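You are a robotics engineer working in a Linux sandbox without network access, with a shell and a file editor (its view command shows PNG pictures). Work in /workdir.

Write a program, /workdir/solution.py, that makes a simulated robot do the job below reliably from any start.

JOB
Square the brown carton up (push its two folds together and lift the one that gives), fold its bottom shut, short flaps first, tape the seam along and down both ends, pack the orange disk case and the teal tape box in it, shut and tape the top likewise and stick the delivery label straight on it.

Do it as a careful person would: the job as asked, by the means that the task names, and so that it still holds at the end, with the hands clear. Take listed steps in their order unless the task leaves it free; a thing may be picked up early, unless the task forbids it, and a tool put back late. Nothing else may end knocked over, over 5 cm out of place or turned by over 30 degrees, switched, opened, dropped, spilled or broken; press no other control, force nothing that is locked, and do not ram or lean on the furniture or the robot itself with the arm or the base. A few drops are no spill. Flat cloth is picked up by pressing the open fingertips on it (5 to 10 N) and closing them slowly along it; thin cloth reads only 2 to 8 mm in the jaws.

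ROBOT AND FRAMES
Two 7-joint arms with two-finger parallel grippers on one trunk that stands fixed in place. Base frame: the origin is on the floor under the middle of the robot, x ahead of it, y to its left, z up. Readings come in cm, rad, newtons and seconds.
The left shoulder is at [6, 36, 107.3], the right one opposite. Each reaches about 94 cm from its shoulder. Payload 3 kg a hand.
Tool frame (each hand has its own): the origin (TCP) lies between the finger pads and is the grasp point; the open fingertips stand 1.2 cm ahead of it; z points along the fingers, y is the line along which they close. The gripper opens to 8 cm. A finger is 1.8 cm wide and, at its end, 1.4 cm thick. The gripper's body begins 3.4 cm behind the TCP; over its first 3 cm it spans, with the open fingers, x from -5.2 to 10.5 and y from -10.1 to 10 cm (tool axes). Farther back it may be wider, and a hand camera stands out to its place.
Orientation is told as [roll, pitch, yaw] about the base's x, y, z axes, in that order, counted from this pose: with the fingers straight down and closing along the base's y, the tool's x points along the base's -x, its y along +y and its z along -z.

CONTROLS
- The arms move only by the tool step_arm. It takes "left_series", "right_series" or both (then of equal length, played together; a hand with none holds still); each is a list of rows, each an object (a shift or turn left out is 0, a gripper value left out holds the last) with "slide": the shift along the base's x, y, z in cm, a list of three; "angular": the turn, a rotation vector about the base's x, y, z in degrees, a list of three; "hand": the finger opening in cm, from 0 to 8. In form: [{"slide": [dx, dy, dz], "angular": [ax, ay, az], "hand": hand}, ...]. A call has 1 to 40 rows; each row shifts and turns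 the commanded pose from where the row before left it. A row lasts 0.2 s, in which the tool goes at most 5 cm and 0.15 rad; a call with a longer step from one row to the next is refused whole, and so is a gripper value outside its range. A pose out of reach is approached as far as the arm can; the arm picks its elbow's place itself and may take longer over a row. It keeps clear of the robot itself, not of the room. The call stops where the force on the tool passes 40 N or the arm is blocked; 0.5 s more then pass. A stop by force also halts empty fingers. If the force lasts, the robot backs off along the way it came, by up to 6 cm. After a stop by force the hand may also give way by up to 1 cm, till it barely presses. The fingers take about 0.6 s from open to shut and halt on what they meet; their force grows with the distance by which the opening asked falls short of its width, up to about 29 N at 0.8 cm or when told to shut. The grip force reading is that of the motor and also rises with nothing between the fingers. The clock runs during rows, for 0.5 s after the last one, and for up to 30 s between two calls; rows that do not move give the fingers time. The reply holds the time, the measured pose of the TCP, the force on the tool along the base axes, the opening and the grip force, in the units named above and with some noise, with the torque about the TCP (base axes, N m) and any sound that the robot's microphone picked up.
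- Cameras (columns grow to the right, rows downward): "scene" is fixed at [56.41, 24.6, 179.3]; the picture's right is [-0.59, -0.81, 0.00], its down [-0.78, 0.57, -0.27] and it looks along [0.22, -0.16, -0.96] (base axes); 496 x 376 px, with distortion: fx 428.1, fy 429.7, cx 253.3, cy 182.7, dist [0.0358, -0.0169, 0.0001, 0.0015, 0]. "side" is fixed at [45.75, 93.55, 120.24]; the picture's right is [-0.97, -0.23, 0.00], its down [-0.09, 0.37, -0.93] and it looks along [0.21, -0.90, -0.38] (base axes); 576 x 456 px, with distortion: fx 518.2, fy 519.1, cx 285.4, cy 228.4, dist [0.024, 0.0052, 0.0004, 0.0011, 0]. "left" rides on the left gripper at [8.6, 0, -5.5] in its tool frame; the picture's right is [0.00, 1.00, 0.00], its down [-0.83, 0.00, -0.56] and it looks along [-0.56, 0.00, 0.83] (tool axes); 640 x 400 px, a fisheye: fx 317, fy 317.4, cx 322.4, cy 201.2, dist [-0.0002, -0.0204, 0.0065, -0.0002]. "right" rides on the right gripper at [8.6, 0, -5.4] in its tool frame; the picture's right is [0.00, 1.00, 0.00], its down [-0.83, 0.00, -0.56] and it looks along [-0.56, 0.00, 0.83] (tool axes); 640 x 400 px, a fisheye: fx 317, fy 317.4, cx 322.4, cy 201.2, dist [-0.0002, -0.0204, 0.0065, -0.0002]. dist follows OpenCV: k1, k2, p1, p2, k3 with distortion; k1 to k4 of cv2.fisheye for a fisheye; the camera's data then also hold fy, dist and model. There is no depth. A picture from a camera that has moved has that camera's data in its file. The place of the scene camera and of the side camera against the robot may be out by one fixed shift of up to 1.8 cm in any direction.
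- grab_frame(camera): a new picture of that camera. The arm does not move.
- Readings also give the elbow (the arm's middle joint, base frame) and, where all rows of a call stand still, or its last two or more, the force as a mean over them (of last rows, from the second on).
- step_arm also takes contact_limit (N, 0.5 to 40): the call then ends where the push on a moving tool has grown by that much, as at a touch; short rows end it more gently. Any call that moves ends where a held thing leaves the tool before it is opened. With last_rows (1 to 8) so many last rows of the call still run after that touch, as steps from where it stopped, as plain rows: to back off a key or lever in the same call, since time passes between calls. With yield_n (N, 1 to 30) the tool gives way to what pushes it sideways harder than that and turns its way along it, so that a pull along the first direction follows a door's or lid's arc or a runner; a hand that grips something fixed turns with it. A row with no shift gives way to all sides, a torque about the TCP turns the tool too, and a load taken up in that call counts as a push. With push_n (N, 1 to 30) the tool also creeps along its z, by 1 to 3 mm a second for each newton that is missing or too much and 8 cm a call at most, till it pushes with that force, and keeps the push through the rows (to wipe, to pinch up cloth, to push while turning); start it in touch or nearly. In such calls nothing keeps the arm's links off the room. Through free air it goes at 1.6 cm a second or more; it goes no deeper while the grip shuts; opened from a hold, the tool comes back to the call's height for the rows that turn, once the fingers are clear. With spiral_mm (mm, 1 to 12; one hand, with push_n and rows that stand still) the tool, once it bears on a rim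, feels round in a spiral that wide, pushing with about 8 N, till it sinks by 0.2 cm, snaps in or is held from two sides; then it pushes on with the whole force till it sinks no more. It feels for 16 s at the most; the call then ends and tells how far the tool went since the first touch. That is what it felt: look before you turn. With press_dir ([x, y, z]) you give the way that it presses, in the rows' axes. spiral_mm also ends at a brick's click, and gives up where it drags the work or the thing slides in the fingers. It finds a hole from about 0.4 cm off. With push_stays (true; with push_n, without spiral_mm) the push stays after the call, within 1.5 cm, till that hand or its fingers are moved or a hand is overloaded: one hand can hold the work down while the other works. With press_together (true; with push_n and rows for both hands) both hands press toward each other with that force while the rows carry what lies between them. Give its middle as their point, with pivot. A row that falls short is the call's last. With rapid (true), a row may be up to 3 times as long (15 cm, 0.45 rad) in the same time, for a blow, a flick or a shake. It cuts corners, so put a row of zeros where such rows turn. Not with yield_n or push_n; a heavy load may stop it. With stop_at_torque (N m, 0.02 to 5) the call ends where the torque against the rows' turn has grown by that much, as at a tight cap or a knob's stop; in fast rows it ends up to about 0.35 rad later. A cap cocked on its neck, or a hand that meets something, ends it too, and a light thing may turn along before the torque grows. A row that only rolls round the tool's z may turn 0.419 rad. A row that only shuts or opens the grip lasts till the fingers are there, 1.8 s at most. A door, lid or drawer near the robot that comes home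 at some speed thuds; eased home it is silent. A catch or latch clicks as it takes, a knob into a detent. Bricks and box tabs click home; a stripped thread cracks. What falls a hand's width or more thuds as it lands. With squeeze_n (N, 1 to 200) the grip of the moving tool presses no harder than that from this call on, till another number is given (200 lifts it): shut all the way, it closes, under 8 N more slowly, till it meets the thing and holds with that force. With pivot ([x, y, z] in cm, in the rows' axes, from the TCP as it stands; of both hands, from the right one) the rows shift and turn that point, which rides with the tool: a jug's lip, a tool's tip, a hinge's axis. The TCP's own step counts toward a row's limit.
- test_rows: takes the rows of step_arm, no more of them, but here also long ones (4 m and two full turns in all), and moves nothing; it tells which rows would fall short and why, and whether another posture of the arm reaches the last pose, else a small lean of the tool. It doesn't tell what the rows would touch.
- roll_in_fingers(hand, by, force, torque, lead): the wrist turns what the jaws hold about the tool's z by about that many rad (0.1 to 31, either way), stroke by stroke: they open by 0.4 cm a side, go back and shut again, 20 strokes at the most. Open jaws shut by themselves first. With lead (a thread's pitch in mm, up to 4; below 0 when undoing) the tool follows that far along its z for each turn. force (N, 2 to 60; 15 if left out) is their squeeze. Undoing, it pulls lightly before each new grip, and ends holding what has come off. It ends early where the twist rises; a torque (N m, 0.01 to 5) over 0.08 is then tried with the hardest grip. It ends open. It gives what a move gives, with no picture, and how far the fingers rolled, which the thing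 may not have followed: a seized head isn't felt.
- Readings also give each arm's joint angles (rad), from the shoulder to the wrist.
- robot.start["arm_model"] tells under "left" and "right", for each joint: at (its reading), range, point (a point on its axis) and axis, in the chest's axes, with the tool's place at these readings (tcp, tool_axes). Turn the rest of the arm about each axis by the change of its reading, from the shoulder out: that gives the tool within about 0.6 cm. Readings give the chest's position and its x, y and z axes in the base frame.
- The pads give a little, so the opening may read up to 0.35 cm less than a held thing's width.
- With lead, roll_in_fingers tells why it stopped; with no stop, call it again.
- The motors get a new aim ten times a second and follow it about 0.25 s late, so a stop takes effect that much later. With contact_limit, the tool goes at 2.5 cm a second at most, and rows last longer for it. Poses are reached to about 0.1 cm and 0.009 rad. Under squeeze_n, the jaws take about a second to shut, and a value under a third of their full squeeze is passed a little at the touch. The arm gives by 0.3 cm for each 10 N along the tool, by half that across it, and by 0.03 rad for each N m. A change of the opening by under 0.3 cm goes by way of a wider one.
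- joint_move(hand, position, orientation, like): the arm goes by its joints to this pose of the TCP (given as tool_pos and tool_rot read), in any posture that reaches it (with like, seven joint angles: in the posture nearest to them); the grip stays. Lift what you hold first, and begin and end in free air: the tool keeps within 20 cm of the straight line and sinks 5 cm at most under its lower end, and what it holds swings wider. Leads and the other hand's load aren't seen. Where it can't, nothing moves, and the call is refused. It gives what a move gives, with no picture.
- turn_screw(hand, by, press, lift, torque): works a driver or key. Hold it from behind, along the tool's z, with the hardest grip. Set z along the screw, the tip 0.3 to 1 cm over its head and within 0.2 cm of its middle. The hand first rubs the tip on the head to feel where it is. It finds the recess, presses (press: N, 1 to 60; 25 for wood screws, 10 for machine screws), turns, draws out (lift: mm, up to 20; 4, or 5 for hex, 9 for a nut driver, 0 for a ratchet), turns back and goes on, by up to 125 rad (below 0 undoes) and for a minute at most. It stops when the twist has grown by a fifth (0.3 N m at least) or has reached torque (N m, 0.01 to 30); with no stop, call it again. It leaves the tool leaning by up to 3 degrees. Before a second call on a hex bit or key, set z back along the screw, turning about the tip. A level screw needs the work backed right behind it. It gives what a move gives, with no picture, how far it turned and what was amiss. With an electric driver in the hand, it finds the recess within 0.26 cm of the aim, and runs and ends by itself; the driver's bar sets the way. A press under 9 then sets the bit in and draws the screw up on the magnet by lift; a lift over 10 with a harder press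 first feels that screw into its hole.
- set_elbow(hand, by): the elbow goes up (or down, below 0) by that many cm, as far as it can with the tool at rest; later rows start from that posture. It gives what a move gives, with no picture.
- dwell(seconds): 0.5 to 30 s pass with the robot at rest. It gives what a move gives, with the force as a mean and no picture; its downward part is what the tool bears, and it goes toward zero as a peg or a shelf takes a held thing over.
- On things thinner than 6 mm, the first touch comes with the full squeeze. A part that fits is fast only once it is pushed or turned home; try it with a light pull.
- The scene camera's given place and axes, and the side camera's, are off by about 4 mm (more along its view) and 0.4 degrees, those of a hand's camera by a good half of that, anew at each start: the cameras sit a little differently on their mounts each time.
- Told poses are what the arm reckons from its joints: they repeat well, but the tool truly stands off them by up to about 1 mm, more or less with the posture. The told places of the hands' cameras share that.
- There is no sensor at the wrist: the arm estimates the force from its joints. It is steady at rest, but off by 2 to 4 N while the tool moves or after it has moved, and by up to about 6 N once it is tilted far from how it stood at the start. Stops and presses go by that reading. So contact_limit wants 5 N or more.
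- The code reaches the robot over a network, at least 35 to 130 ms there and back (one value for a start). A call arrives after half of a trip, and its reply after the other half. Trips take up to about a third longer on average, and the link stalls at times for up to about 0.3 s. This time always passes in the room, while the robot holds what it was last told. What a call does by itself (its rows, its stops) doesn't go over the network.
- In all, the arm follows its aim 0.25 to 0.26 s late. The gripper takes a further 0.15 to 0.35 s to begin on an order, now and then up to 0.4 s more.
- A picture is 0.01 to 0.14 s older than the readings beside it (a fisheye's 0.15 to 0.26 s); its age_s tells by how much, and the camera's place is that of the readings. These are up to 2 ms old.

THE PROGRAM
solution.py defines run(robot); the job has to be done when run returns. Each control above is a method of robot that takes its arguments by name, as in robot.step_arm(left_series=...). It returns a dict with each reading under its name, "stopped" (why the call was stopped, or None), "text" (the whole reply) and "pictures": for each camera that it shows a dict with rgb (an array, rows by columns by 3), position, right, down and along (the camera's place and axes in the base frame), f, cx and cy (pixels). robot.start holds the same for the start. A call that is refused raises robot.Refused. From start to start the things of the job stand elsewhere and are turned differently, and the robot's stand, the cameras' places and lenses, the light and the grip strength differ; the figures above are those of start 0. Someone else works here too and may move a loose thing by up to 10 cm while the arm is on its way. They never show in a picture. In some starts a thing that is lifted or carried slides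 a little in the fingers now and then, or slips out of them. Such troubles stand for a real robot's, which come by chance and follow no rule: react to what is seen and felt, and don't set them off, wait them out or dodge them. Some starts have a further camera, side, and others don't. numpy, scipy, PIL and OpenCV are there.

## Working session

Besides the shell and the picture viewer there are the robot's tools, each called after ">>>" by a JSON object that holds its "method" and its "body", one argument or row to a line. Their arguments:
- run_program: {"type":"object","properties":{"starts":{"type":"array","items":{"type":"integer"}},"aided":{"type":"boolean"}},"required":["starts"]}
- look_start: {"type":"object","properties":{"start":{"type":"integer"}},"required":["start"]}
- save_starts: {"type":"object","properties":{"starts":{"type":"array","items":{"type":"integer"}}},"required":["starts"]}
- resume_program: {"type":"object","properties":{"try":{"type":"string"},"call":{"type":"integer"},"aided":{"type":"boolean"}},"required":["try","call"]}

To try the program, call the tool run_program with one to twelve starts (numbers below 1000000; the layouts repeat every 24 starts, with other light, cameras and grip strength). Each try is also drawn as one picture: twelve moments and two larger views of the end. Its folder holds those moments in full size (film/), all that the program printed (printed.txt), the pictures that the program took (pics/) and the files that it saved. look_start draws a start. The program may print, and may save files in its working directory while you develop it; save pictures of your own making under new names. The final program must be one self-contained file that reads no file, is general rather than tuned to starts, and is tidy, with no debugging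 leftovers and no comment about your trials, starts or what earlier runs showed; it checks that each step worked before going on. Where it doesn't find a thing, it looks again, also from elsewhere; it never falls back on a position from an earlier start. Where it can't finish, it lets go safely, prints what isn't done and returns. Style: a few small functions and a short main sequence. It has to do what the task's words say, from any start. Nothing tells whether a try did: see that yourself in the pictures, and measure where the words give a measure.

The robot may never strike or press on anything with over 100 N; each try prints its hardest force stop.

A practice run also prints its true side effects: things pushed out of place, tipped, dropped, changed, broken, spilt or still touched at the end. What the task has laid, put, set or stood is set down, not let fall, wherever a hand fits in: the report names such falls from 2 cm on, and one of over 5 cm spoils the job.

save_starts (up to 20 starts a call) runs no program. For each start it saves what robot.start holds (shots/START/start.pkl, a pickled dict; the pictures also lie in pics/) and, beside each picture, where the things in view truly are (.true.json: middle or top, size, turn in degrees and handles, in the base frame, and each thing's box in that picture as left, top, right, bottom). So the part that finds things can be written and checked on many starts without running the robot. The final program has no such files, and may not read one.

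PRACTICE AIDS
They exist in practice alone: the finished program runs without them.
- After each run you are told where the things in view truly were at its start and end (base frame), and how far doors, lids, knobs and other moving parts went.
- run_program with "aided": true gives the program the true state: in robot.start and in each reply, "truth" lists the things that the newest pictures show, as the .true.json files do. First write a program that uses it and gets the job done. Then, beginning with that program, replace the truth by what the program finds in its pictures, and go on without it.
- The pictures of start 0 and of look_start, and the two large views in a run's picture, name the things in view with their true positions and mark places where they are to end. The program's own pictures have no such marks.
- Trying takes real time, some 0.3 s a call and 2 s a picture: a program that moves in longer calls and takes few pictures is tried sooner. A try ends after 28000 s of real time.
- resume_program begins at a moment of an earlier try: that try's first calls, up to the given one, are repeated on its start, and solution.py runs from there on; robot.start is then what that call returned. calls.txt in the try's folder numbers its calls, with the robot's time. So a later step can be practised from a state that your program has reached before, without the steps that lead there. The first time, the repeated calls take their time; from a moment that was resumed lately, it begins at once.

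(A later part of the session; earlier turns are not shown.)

View /workdir/tmp/a.png

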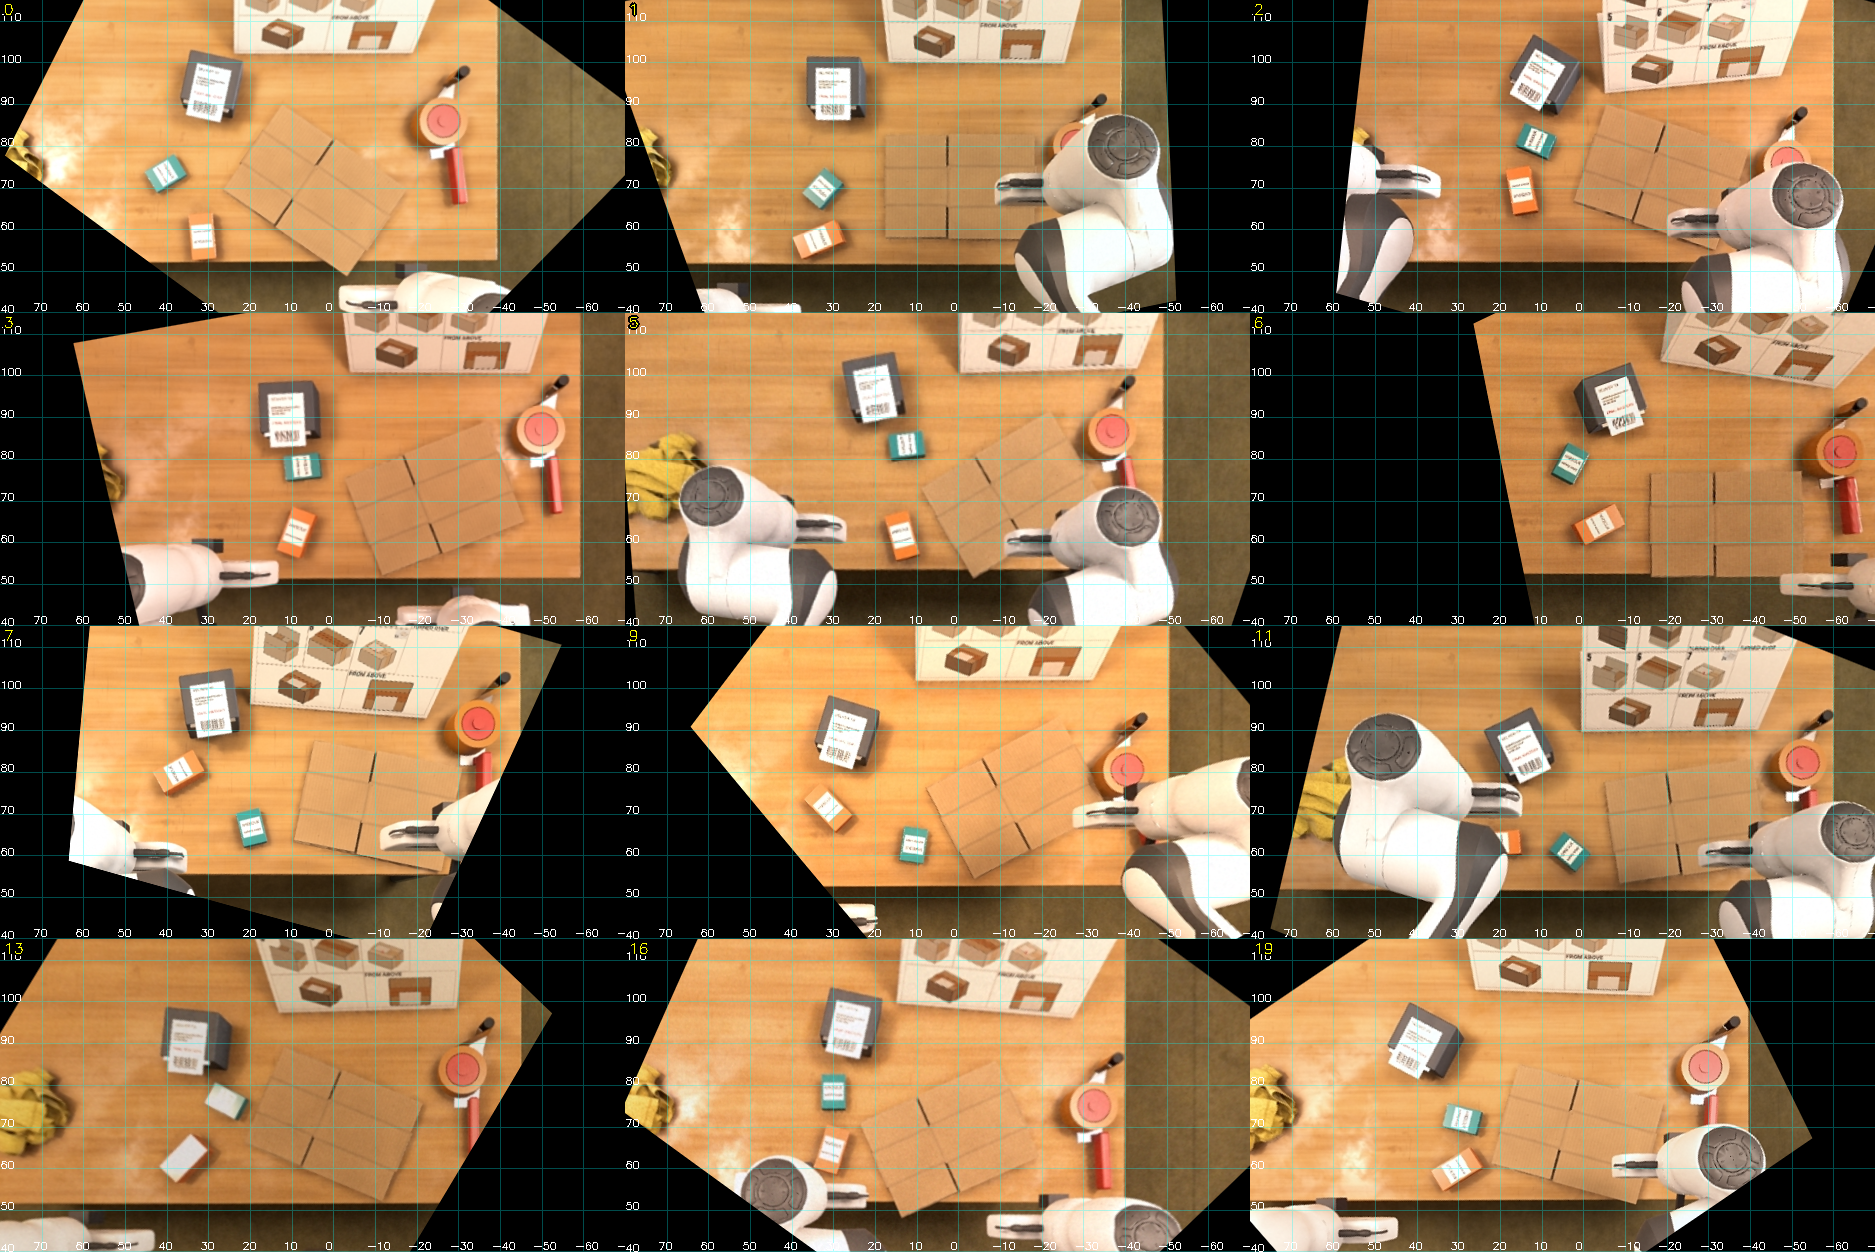

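View /workdir/tmp/b.png

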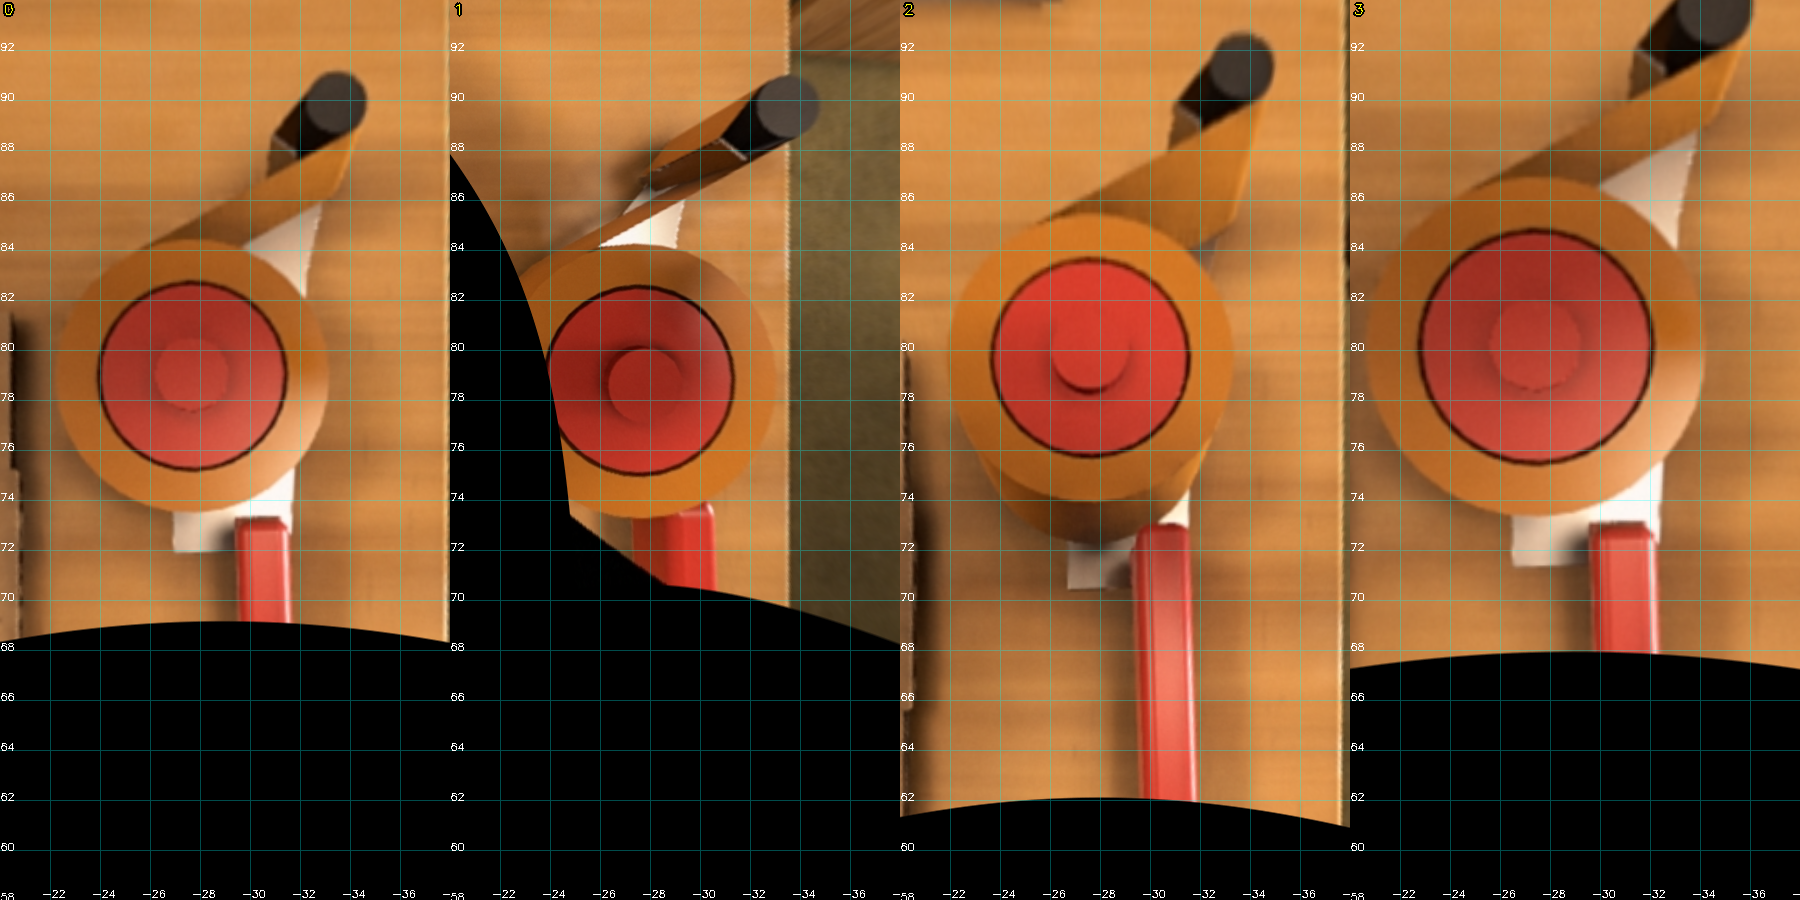

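```bash
cd /workdir; ls; ls dev runs tmp; cat dev/lib0.py; cat dev/e3.py; cat dev/e4.py
```

```text
dev
pics
runs
shots
solution.py
start0
tmp
dev:
cam.py
e1.py
e2.py
e3.py
e4.py
e5.py
lib0.py

runs:
003_start1
004_start1
005_start14
006_start14
007_start14
008_start14
009_start14

tmp:
a.png
b.png
mont.py
import numpy as np, cv2, json, pickle
from scipy.spatial.transform import Rotation as Rot
R0 = np.diag([-1.0, 1.0, -1.0])
def V(*a): return np.array(a, float)
def unit(v): v=np.asarray(v,float); return v/np.linalg.norm(v)
def rot(axis, deg): return Rot.from_rotvec(unit(axis)*np.radians(deg)).as_matrix()
X,Y,Z=np.eye(3)
def frame(z, x=None, y=None):
    z=unit(z)
    if x is not None:
        x=unit(x-np.dot(x,z)*z); y=np.cross(z,x)
    else:
        y=unit(y-np.dot(y,z)*z); x=np.cross(y,z)
    return np.column_stack([x,y,z])
class Bot:
    def __init__(s, robot):
        s.r=robot; s.last=robot.start; s.n=0; s.cmd={h:s.pose(h) for h in ('left','right')}
    def pose(s,h):
        return np.array(s.last[h+'_tool_pos'],float), Rot.from_euler('xyz',s.last[h+'_tool_rot']).as_matrix()@R0
    def force(s,h): return np.array(s.last[h+'_contact_force'])
    def call(s,name,**k):
        r=getattr(s.r,name)(**k)
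        if 'left_tool_pos' in r: s.last={**s.last,**r}
        else: s.last={**s.last,**r}
        s.n+=1
        return r
    def rows(s,h,way,n):
        p,R=s.cmd[h]; out=[]
        for (q,Q,g),k in zip(way,n):
            q=p if q is None else np.asarray(q,float); Q=R if Q is None else Q
            d=(q-p)/k; a=np.degrees(Rot.from_matrix(Q@R.T).as_rotvec())/k
            for i in range(k):
                row={'slide':d.tolist(),'angular':a.tolist()}
                if g is not None: row['hand']=float(g)
                out.append(row)
            p,R=q,Q
        return out
    def path(s,ways,v=4.0,w=7.0,**k):
        ways={h:[tuple(x)+(None,)*(3-len(x)) for x in wy] for h,wy in ways.items()}
        m=len(next(iter(ways.values()))); n=[1]*m
        for h,wy in ways.items():
            p,R=s.cmd[h]
            for i,(q,Q,g) in enumerate(wy):
                q=p if q is None else np.asarray(q,float); Q=R if Q is None else Q
                n[i]=max(n[i],int(np.ceil(np.linalg.norm(q-p)/v-1e-6)),int(np.ceil(np.degrees(Rot.from_matrix(Q@R.T).magnitude())/w-1e-6)))
                p,R=q,Q
        rows={h:s.rows(h,wy,n) for h,wy in ways.items()}
        for i in range(0,sum(n),40):
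            r=s.call('step_arm',**{h+'_series':rw[i:i+40] for h,rw in rows.items()},**k)
            for h,rw in rows.items():
                p,R=s.cmd[h]
                for row in rw[i:i+40]:
                    p=p+row['slide']; R=Rot.from_rotvec(np.radians(row['angular'])).as_matrix()@R
                s.cmd[h]=(p,R); q,Q=s.pose(h)
                if r['stopped'] or k.get('push_n') or np.linalg.norm(p-q)>1.2 or Rot.from_matrix(Q@R.T).magnitude()>0.09:
                    if not r['stopped'] and not k.get('push_n'): print('  short',h,np.round(p-q,2),round(Rot.from_matrix(Q@R.T).magnitude(),2),r['text'][:200] if 'time_s' not in r['text'][:7] else '')
                    s.cmd[h]=(q,Q)
            if r['stopped']:
                if 'as much as was asked' not in r['stopped']: print('  stopped:',r['stopped'][:150])
                break
        return r
    def go(s,h,p=None,R=None,g=None,**k):
        return s.path({h:[(p,R,g)]},**k)
    def jm(s,h,p,R,**k):
        r=s.call('joint_move',hand=h,position=list(map(float,p)),orientation=Rot.from_matrix(R@R0.T).as_euler('xyz').tolist(),**k); s.cmd[h]=s.pose(h); return r
    def snap(s,name,*cams):
        for c in cams:
            r=s.call('grab_frame',camera=c); pic=r['pictures'][c]
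            cv2.imwrite(f'{name}_{c}.png',pic['rgb'][...,::-1])
            pickle.dump((pic,r.get('truth')),open(f'{name}_{c}.pkl','wb'))
        return r
    def show(s,tag=''):
        L=s.last
        print(tag,'t',L['time_s'],*[f"| {h[0]} p{L[h+'_tool_pos']} F{L[h+'_contact_force']} o{L[h+'_opening']}".replace(', ',' ') for h in ('left','right')])
def truth(r):
    t=r.get('truth') or []
    if isinstance(t,dict): t=t.get('things',t)
    return {x['name']:x for x in t}
def camlook(eye,at,up):
    """tool pose so that the hand camera at eye looks at `at`; tool x leans to `up`"""
    a=unit(np.asarray(at,float)-eye); u=unit(up-np.dot(up,a)*a)
    z=0.83*a+0.56*u; x=-0.56*a+0.83*u
    R=frame(z,x=x)
    return np.asarray(eye,float)-R@V(8.6,0,-5.5),R
def ang(r,tag=''):
    T=truth(r)
    c=T.get('brown carton',{})
    print(tag,'carton',c.get('centre'),c.get('yaw'),c.get('tilt'),' '.join(f"{''.join(w[0] for w in n.split()[2:]) if 'back' not in n else 'K'+''.join(w[0] for w in n.split()[3:])}={t['now']}" for n,t in T.items() if 'now' in t))
import time
T0=time.time()
L_,W_,H_,TH=21.0,15.0,9.6,0.35
def panels(th):
    """wall name -> (inner start point, direction along wall, outward normal, width) in (u,w,n), origin mid of front wall's inner face"""
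    c,s=np.cos(np.radians(th)),np.sin(np.radians(th)); d=V(c,0,s); m=V(s,0,-c)
    return {'front':(V(0,0,0),X,-Z,L_),'right':(V(L_/2,0,0)+d*W_/2,d,m,W_),'back':(d*W_,X,Z,L_),'left':(V(-L_/2,0,0)+d*W_/2,d,-m,W_)}
def fit_truth(T):
    th=None
    for k,sg in (('left',0),('right',0),('back',1)):
        t=T.get(f'brown carton {k} wall')
        if t: th=180-t['now'] if sg else t['now']
    if th is None: th=90
    P=panels(th); a=[];bb=[]
    if 'brown carton' in T: a.append(V(0,0,-TH/2)); bb.append(T['brown carton']['centre'])
    fl={}
    for k,(c,d,m,wd) in P.items():
        t=T.get(f'brown carton {k} wall')
        if t: a.append(c+m*TH/2); bb.append(t['centre'])
        for e,sg in (('bottom',-1),('top',1)):
            t=T.get(f'brown carton {k} {e} flap')
            if t:
                hp=c+m*TH/2+Y*sg*(4.8 if wd==L_ else 4.4); f=np.radians(t['now']); fl[k,e]=t['now']
                a+= [hp,hp+3.8*(Y*sg*np.cos(f)-m*np.sin(f))]; bb+=[t['pivot'],t['centre']]
    a=np.array(a);bb=np.array(bb,float)
    R,rs=Rot.align_vectors(bb-bb.mean(0),a-a.mean(0)); R=R.as_matrix()
    o=bb.mean(0)-R@a.mean(0)
    mid=o+R@(P['back'][0]/2)
    return mid,R,th,fl
def state(b,name,cam='side',tag=''):
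    r=b.snap(name,cam); T=truth(r)
    try: mid,R,th,fl=fit_truth(T)
    except Exception as e: print(name,'no fit',e); return None
    f=lambda v:' '.join(f'{x:.2f}' for x in v)
    print(name,'mid',f(mid),'| u',f(R[:,0]),'| w',f(R[:,1]),'| th',round(th,1),' '.join(f"{k[0].replace('back','K')[0]}{k[1][0]}={v:.0f}" for k,v in fl.items() if abs(v)>0.5))
    b.T=T
    return mid,R,th,fl
def run(robot):
    b=Bot(robot); c={'centre':[70.3,-3.3],'yaw':-100}
    yaw=c['yaw']; u=rot(Z,yaw)@X; w=np.cross(Z,u)
    A=V(*c['centre'][:2],75)-10.5*u
    Rb=frame(-Z,x=-u)
    # shove it 3 cm left
    pl,Rl=b.cmd['left']; pr,Rr=b.cmd['right']
    b.path({'left':[(pl-3*u,Rl)],'right':[(pr-4.27*u-0.5*Z,Rr)]},v=0.7); A=A-3*u
    ang(b.snap('s0','side'))
    RL=rot(w,-11)@Rb; RR=rot(w,15)@Rb
    def left(gap,h): return A-u*gap+Z*h-RL@V(-0.9,0,1.2)
    def right(gap,h): return A+u*(36+gap)+Z*h-RR@V(0.9,0,1.2)
    b.path({'left':[(left(1,1.2),RL)],'right':[(right(1,1.2),RR)]},v=1)
    b.go('left',left(1,-0.5),RL,v=0.1,contact_limit=6); b.show('ltab'); print((b.pose('left')[0]+RL@V(-0.9,0,1.2))[2])
    zl=b.pose('left')[0][2]-left(0,0)[2]
    b.go('right',right(1,-0.5),RR,v=0.1,contact_limit=6); b.show('rtab'); print((b.pose('right')[0]+RR@V(0.9,0,1.2))[2])
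    zr=b.pose('right')[0][2]-right(0,0)[2]-0.466
    for hl,hr in [(0.03,0.87),(0.03,0.7),(0.03,1.0)]:
        b.path({'left':[(left(0.5,zl+hl),RL),(left(0,zl+hl),RL)],'right':[(right(0.5,zr+hr),RR),(right(0.0,zr+hr),RR)]},v=0.5)
        for g in (0.2,0.4,0.6,0.8,1.0,1.2,1.4):
            b.go('right',right(-g,zr+hr),RR,v=0.1); b.show(f'{hr} {g}')
            if abs(b.force('right')@u)>27: break
        r=b.snap(f's1_{hr}','side'); ang(r)
        g0=g
        for t in (6,10,16):
            t=np.radians(t)
            b.go('right',right(-g0-15*(1-np.cos(t)),zr+hr+15*np.sin(t)-0.52),RR,v=0.3); b.show('lift')
        r=b.snap(f's2_{hr}','side'); ang(r)
        if truth(r)['brown carton left wall']['now']>5: break
        b.go('right',right(-g0+0.3,zr+hr),RR,v=0.6)
def run(robot):
    b=Bot(robot)
    u=rot(Z,-100)@X; w=np.cross(Z,u)
    A=V(71.1,0.4,75)-10.5*u
    Rb=frame(-Z,x=-u)
    # command = measured + deflection
    b.cmd['left']=(b.cmd['left'][0]+0.62*u,b.cmd['left'][1]); b.cmd['right']=(b.cmd['right'][0]-0.68*u,b.cmd['right'][1])
    def left(th,gap=0):
        RL=rot(w,-np.interp(th,[16,50],[11,20]))@Rb
        t=np.radians(th); cot=1/np.tan(t)
        off=min(0,6.5*cot-2.2,10.7*cot-0.7)
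        return A+u*(off-gap)-RL@V(-0.9,0,1.2)+Z*np.interp(th,[16,50],[0.43,0.75]),RL
    def right(th,gap=0):
        RR=rot(w,np.interp(th,[45,100],[15,-5]))@Rb
        t=np.radians(th)
        P=A+u*(21+15*np.cos(t)+gap)+Z*(0.42+15*np.sin(t))
        return P-RR@V(0.9,0,1.2),RR
    for seq in [(20,26,30),(35,40,45,50),(55,60,65,70),(75,80,85,90),(95,100,105,110,115,120)]:
        b.path({'left':[left(t,-0.15) for t in seq],'right':[right(t,-0.15) for t in seq]},v=1.0); b.show(str(seq[-1]))
        ang(b.snap(f's{seq[-1]:03d}','side'))
    for seq in [(110,100),(90,80),(70,60)]:
        b.path({'left':[left(120,0) for t in seq],'right':[right(t,0.0) for t in seq]},v=1.0); b.show(str(seq[-1]))
        ang(b.snap(f's2{seq[-1]:03d}','side'))
    b.path({'left':[(left(120,2)[0]+Z*3,None),(left(115,6)[0]+Z*20,None)],'right':[right(50,3),(right(50,6)[0]+Z*10,None)]},v=2); b.show('off')
    ang(b.snap('s300','side'))
    b.call('dwell',seconds=5)
    ang(b.snap('s301','side'))
```

```bash
cd /workdir; cat dev/cam.py; cat tmp/mont.py; cat dev/e5.py; cat shots/14/pics/*scene*.true.json | head -c 5000
```

```text
import numpy as np, cv2
def project(pic, P):
    P=np.asarray(P,float); d=P-pic['position']
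    x,y,z=d@pic['right'],d@pic['down'],d@pic['along']
    k=pic['dist']
    if pic['model']=='fisheye':
        r=np.hypot(x,y)+1e-12; t=np.arctan2(r,z); t2=t*t
        s=t*(1+t2*(k[0]+t2*(k[1]+t2*(k[2]+t2*k[3]))))/r
        a,b=x*s,y*s
    else:
        x,y=x/z,y/z; r2=x*x+y*y; s=1+r2*(k[0]+r2*(k[1]+r2*k[4]))
        a=x*s+2*k[2]*x*y+k[3]*(r2+2*x*x); b=y*s+k[2]*(r2+2*y*y)+2*k[3]*x*y
    return np.stack([pic['cx']+pic['f']*a,pic['cy']+pic['fy']*b],-1)
def ray(pic,uv):
    uv=np.asarray(uv,float).reshape(-1,1,2)
    K=np.array([[pic['f'],0,pic['cx']],[0,pic['fy'],pic['cy']],[0,0,1]])
    n=(cv2.fisheye.undistortPoints(uv,K,np.array(pic['dist'],float)) if pic['model']=='fisheye' else cv2.undistortPoints(uv,K,np.array(pic['dist'],float))).reshape(-1,2)
    return n[:,:1]*pic['right']+n[:,1:]*pic['down']+pic['along']
def onz(pic,uv,z):
    r=ray(pic,uv); return pic['position']+r*((z-pic['position'][2])/r[:,2])[:,None]
def rectify(pic,z,x0,x1,y0,y1,res):
    xs=np.arange(x1,x0,-res); ys=np.arange(y1,y0,-res)
    P=np.stack([*np.meshgrid(xs,ys,indexing='ij'),np.full((len(xs),len(ys)),z)],-1)
    m=project(pic,P).astype(np.float32)
    return cv2.remap(pic['rgb'],m[...,0],m[...,1],cv2.INTER_LINEAR)
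def gridded(pic,z,x0,x1,y0,y1,res,step):
    im=rectify(pic,z,x0,x1,y0,y1,res)[...,::-1].copy(); o=im.copy()
    for x in np.arange(np.ceil(x0/step)*step,x1,step):
        r=int(round((x1-x)/res)); cv2.line(o,(0,r),(im.shape[1],r),(255,255,0),1); 
    for y in np.arange(np.ceil(y0/step)*step,y1,step):
        c=int(round((y1-y)/res)); cv2.line(o,(c,0),(c,im.shape[0]),(255,255,0),1)
    im=cv2.addWeighted(im,0.7,o,0.3,0)
    for x in np.arange(np.ceil(x0/step)*step,x1,step): cv2.putText(im,f'{x:g}',(0,int((x1-x)/res)),0,0.35,(255,255,255),1)
    for y in np.arange(np.ceil(y0/step)*step,y1,step): cv2.putText(im,f'{y:g}',(int((y1-y)/res)-8,im.shape[0]-3),0,0.35,(255,255,255),1)
    return im
import sys,cv2,numpy as np
def mont(files,out,cols=3,scale=1.0,labels=None):
    ims=[cv2.imread(f) if isinstance(f,str) else f for f in files]
    h=max(i.shape[0] for i in ims); w=max(i.shape[1] for i in ims)
    rows=(len(ims)+cols-1)//cols
    M=np.zeros((rows*h,cols*w,3),np.uint8)
    for k,i in enumerate(ims):
        i=i.copy()
        lab=labels[k] if labels else (files[k][-28:] if isinstance(files[k],str) else str(k))
        cv2.putText(i,lab,(3,14),0,0.5,(0,0,0),3);cv2.putText(i,lab,(3,14),0,0.5,(0,255,255),1)
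        M[k//cols*h:k//cols*h+i.shape[0],k%cols*w:k%cols*w+i.shape[1]]=i
    if scale!=1: M=cv2.resize(M,None,fx=scale,fy=scale,interpolation=cv2.INTER_AREA if scale<1 else cv2.INTER_CUBIC)
    cv2.imwrite(out,M)
if __name__=='__main__':
    mont(sys.argv[4:],sys.argv[1],int(sys.argv[2]),float(sys.argv[3]))
def run(robot):
    b=Bot(robot)
    p,R=b.cmd['right']
    b.go('right',p+Z*3,v=0.7)
    state(b,'s0')
    b.call('dwell',seconds=3)
    mid,C,th,fl=state(b,'s1')
    u,w,n=C.T
    P=panels(th); o=mid-C@P['back'][0]/2
    top=o+C@P['back'][0]+Z*TH
    # left presses on the back wall, right folds the back bottom flap down
    pl,Rl=b.cmd['left']
    b.go('left',pl-u*3+Z*22)
    b.go('right',top+u*3-w*10+Z*5,frame(-Z,x=-w),0)
    Rr=frame(-Z,x=-w)
    hinge=top-w*4.8-Z*0.175+u*2
    def tip(f,r=5.5):
        f=np.radians(f); d=-w*np.cos(f)-Z*np.sin(f); m=-w*np.sin(f)+Z*np.cos(f)
        R=rot(u,np.degrees(f)*0.6)@Rr
        return hinge+d*r+m*0.2-R@V(0.0,0,1.2)+m*0.5,R
    for k,F in enumerate((45,90,110)):
        b.path({'right':[tip(f) for f in range(-10,F+1,10 if F>45 else 11)]},v=1.5); b.show(str(F))
        state(b,f's2_{F:03d}')
        b.path({'right':[tip(f) for f in range(F,-21,-15)]},v=2)
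        state(b,f's3_{F:03d}')
    b.call('dwell',seconds=5)
    state(b,'s4')
{"time_s": 0.0, "things": [{"name": "brown carton", "centre": [70.3, -3.3, 75.2], "size": [21.0, 9.6, 0.4], "yaw": -100.0, "tilt": 0, "foot_top_z": [75.0, 75.3]}, {"name": "orange disk case", "centre": [57.4, 18.0, 76.7], "size": [5.5, 10.5, 3.4], "yaw": -9.0, "tilt": 0, "foot_top_z": [75.0, 78.4], "box": [183, 215, 219, 235]}, {"name": "brown carton inside", "top": [66.2, -2.5, 82.8], "size": [19.8, 13.8], "yaw": -100.0}, {"name": "teal tape box", "centre": [70.2, 26.7, 76.2], "size": [5.6, 8.0, 2.4], "yaw": 119.0, "tilt": 0, "foot_top_z": [75.0, 77.4], "box": [152, 175, 183, 201]}, {"name": "delivery label", "centre": [89.5, 17.5, 82.5], "size": [7.6, 11.4, 0.0], "yaw": -90.0, "tilt": 0, "foot_top_z": [82.4, 82.6], "box": [166, 99, 197, 140]}, {"name": "brown carton back bottom flap", "centre": [59.2, -16.5, 76.1], "handles": [[55.6, -19.3, 76.1]], "moves": "turns", "axis": [-0.18, -0.98, 0.0], "pivot": [62.9, -17.2, 76.1], "now": 0.0, "shut_open": [90.0, 0.0], "box": [277, 186, 342, 211]}, {"name": "brown carton right bottom flap", "centre": [59.0, -19.5, 75.4], "handles": [[56.5, -16.7, 75.4]], "moves": "turns", "axis": [0.18, 0.98, -0.03], "pivot": [62.8, -20.2, 75.4], "now": -0.0, "shut_open": [90.0, 0.0]}, {"name": "brown carton back wall", "centre": [67.7, -18.0, 76.1], "moves": "turns", "axis": [-0.98, 0.18, 0.0], "pivot": [65.8, -28.4, 75.9], "now": 178.0, "shut_open": [90.0, 0.0], "box": [274, 155, 343, 188]}, {"name": "brown carton right wall", "centre": [67.1, -21.0, 75.4], "moves": "turns", "axis": [-0.98, 0.18, 0.0], "pivot": [68.5, -13.6, 75.3], "now": 2.0, "shut_open": [90.0, 0.0]}, {"name": "brown carton front bottom flap", "centre": [61.8, -1.8, 75.2], "handles": [[59.5, 2.1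, 75.2]], "moves": "turns", "axis": [0.18, 0.98, 0.0], "pivot": [65.6, -2.4, 75.2], "now": 0.0, "shut_open": [90.0, 0.0], "box": [229, 187, 294, 212]}, {"name": "brown carton left bottom flap", "centre": [62.7, 1.1, 75.8], "handles": [[59.4, -0.7, 75.9]], "moves": "turns", "axis": [-0.18, -0.98, 0.03], "pivot": [66.5, 0.5, 75.8], "now": 0.0, "shut_open": [90.0, 0.0], "box": [229, 185, 275, 210]}, {"name": "label feeder", "centre": [92.1, 17.5, 78.7], "size": [12.0, 11.8, 7.5], "yaw": -90.0, "tilt": 0, "foot_top_z": [75.0, 82.5], "box": [158, 90, 206, 137]}, {"name": "brown carton left wall", "centre": [70.9, -0.3, 75.8], "moves": "turns", "axis": [-0.98, 0.18, 0.0], "pivot": [69.5, -7.7, 75.9], "now": 2.0, "shut_open": [90.0, 0.0], "box": [227, 157, 275, 187]}, {"name": "brown carton back top flap", "centre": [76.2, -19.6, 76.1], "handles": [[79.1, -20.1, 76.1]], "moves": "turns", "axis": [0.18, 0.98, 0.0], "pivot": [72.4, -18.9, 76.1], "now": 0.0, "shut_open": [90.0, 0.0], "box": [275, 132, 341, 157]}, {"name": "brown carton right top flap", "centre": [75.2, -22.5, 75.4], "handles": [[78.2, -23.0, 75.4]], "moves": "turns", "axis": [-0.18, -0.98, 0.03], "pivot": [71.5, -21.8, 75.4], "now": -0.0, "shut_open": [90.0, 0.0]}, {"name": "brown carton left top flap", "centre": [79.0, -1.8, 75.8], "handles": [[81.9, -2.3, 75.8]], "moves": "turns", "axis": [0.18, 0.98, -0.03], "pivot": [75.2, -1.1, 75.8], "now": 0.0, "shut_open": [90.0, 0.0], "box": [229, 135, 274, 158]}]}
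```

View /workdir/start0/pics/000_side.png

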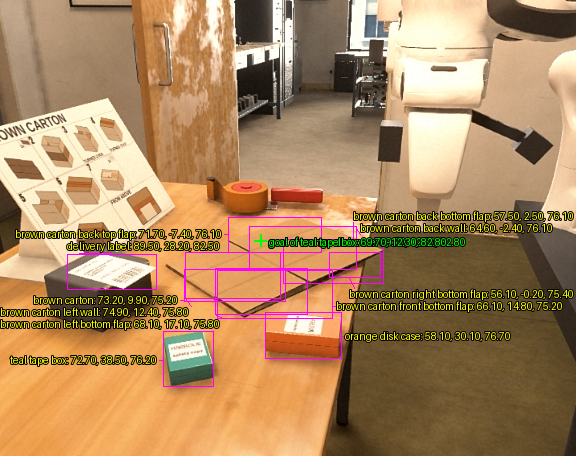

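View /workdir/start0/pics/000_scene.png

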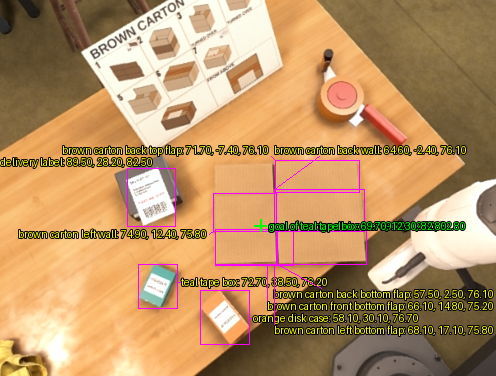

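```bash
cd /workdir; cat runs/009_start14/printed.txt; ls runs/009_start14 runs/008_start14; cat runs/008_start14/calls.txt | tail -25 | cut -c1-150; python3 -c "
import pickle
s=pickle.load(open('shots/14/start.pkl','rb'))
print(s.keys()); print(s['arm_model'])
"
```

```text
s0 mid 71.85 4.53 83.64 | u -0.17 -0.98 0.07 | w 0.98 -0.17 -0.00 | th 111.3 
s1 mid 71.85 4.53 83.64 | u -0.17 -0.98 0.07 | w 0.98 -0.17 -0.00 | th 111.3 
45 t 53.6 | l p[74.79 21.28 98.34] F[-0.4 -1.1 1.0] o5.0 | r p[62.49 7.3 88.26] F[-0.1 0.3 -2.5] o0.0
s2_045 mid 69.63 13.01 83.36 | u -0.29 -0.93 -0.23 | w 0.92 -0.34 0.20 | th 41.2 fb=2 ft=2
s3_045 mid 69.81 10.54 82.37 | u -0.19 -0.75 -0.63 | w 0.97 -0.25 0.00 | th 42.0 fb=1 ft=1 rb=1
90 t 59.4 | l p[74.79 21.28 98.34] F[-1.7 -0.8 -0.2] o5.0 | r p[65.62 6.76 85.78] F[-0.9 -0.9 -0.6] o0.0
s2_090 mid 69.66 10.43 80.98 | u -0.19 -0.84 -0.51 | w 0.97 -0.24 0.04 | th 30.7 ft=2 rb=2 lb=1
s3_090 mid 69.69 10.25 81.10 | u -0.18 -0.82 -0.54 | w 0.98 -0.21 0.00 | th 33.1 ft=1 rb=1 lb=1
110 t 67.6 | l p[74.79 21.3 98.35] F[-1.4 -1.1 0.0] o5.0 | r p[67.46 6.3 85.54] F[0.2 -0.4 -1.5] o0.0
s2_110 mid 71.32 11.22 80.15 | u -0.07 -0.95 -0.29 | w 1.00 -0.07 0.00 | th 30.3 ft=1 rb=1 lb=1
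s3_110 mid 71.34 11.31 80.43 | u -0.07 -0.96 -0.29 | w 1.00 -0.07 -0.00 | th 32.7 ft=1 rb=1 lb=1
s4 mid 71.34 11.31 80.43 | u -0.07 -0.96 -0.29 | w 1.00 -0.07 -0.00 | th 32.7 ft=1 rb=1 lb=1
runs/008_start14:
calls.txt
film
film.png
pics
printed.txt
s030_side.pkl
s030_side.png
s050_side.pkl
s050_side.png
s070_side.pkl
s070_side.png
s090_side.pkl
s090_side.png
s120_side.pkl
s120_side.png
s2060_side.pkl
s2060_side.png
s2080_side.pkl
s2080_side.png
s2100_side.pkl
s2100_side.png
s300_side.pkl
s300_side.png
s301_side.pkl
s301_side.png
solution.py

runs/009_start14:
calls.txt
film
film.png
pics
printed.txt
s0_side.pkl
s0_side.png
s1_side.pkl
s1_side.png
s2_045_side.pkl
s2_045_side.png
s2_090_side.pkl
s2_090_side.png
s2_110_side.pkl
s2_110_side.png
s3_045_side.pkl
s3_045_side.png
s3_090_side.pkl
s3_090_side.png
s3_110_side.pkl
s3_110_side.png
s4_side.pkl
s4_side.png
solution.py
14 22.4 s step_arm
15 22.6 s grab_frame
16 24.1 s step_arm
17 25.5 s step_arm
18 27.3 s step_arm
19 29.3 s step_arm
20 29.4 s grab_frame
21 31.7 s step_arm
22 31.9 s grab_frame
23 34.1 s step_arm
24 34.3 s grab_frame
25 36.7 s step_arm
26 36.8 s grab_frame
27 39.9 s step_arm
28 40.1 s grab_frame
29 42.1 s step_arm
30 42.3 s grab_frame
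31 44.9 s step_arm
32 45.0 s grab_frame
33 46.9 s step_arm
34 47.1 s grab_frame
35 50.1 s step_arm
36 50.3 s grab_frame
37 56.0 s dwell
38 56.1 s grab_frame
dict_keys(['stopped', 'text', 'time_s', 'left_tool_pos', 'left_tool_rot', 'left_contact_force', 'left_wrist_torque', 'left_opening', 'left_grip_force', 'left_joint angles', 'left_elbow', 'right_tool_pos', 'right_tool_rot', 'right_contact_force', 'right_wrist_torque', 'right_opening', 'right_grip_force', 'right_joint angles', 'right_elbow', 'chest position', 'chest axes', 'pictures', 'arm_model'])
{'left': {'at': [0.08639, 0.14573, 0.03805, 2.03785, -0.00768, 0.95749, 0.12723], 'range': [[-2.86234, 2.86234], [-1.72788, 1.72788], [-2.86234, 2.86234], [0.10472, 3.03687], [-2.86234, 2.86234], [-0.57596, 3.12414], [-3.64774, 2.07694]], 'point': [[6.0, 36.0, 0.0], [6.0, 36.0, 0.0], [10.57, 35.6, 31.27], [18.67, 34.59, 30.07], [54.54, 30.03, 14.74], [54.54, 30.03, 14.74], [63.28, 28.91, 4.04]], 'axis': [[0.0, 0.0, -1.0], [0.0862, 0.9963, 0.0], [-0.1447, 0.0125, -0.9894], [0.1237, 0.9923, -0.0055], [-0.8115, 0.1044, 0.575], [0.1282, 0.9918, 0.0008], [-0.0008, -0.0007, 1.0]], 'slides': [False, False, False, False, False, False, False], 'tcp': [63.29, 28.92, -5.96], 'tool_axes': [[-1.0, 0.0013, -0.0008], [0.0013, 1.0, 0.0007], [0.0008, 0.0007, -1.0]]}, 'right': {'at': [0.28676, -0.2056, 0.10647, 2.29982, 0.02513, 1.04441, 0.37804], 'range': [[-2.86234, 2.86234], [-1.72788, 1.72788], [-2.86234, 2.86234], [0.10472, 3.03687], [-2.86234, 2.86234], [-0.57596, 3.12414], [-3.64774, 2.07694]], 'point': [[6.0, -36.0, 0.0], [6.0, -36.0, 0.0], [-0.19, -37.82, 30.94], [7.27, -34.71, 32.61], [41.92, -20.72, 20.52], [41.92, -20.72, 20.52], [50.11, -17.46, 9.83]], 'axis': [[0.0, 0.0, 1.0], [-0.2829, 0.9592, 0.0], [-0.1957, -0.0577, 0.979], [-0.381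, 0.9243, -0.0217], [0.8043, 0.3198, -0.5008], [-0.3694, 0.9293, 0.0001], [0.0017, 0.0008, -1.0]], 'slides': [False, False, False, False, False, False, False], 'tcp': [50.13, -17.45, -0.17], 'tool_axes': [[-1.0, -0.0003, -0.0017], [-0.0003, 1.0, 0.0008], [0.0017, 0.0008, -1.0]]}}
```

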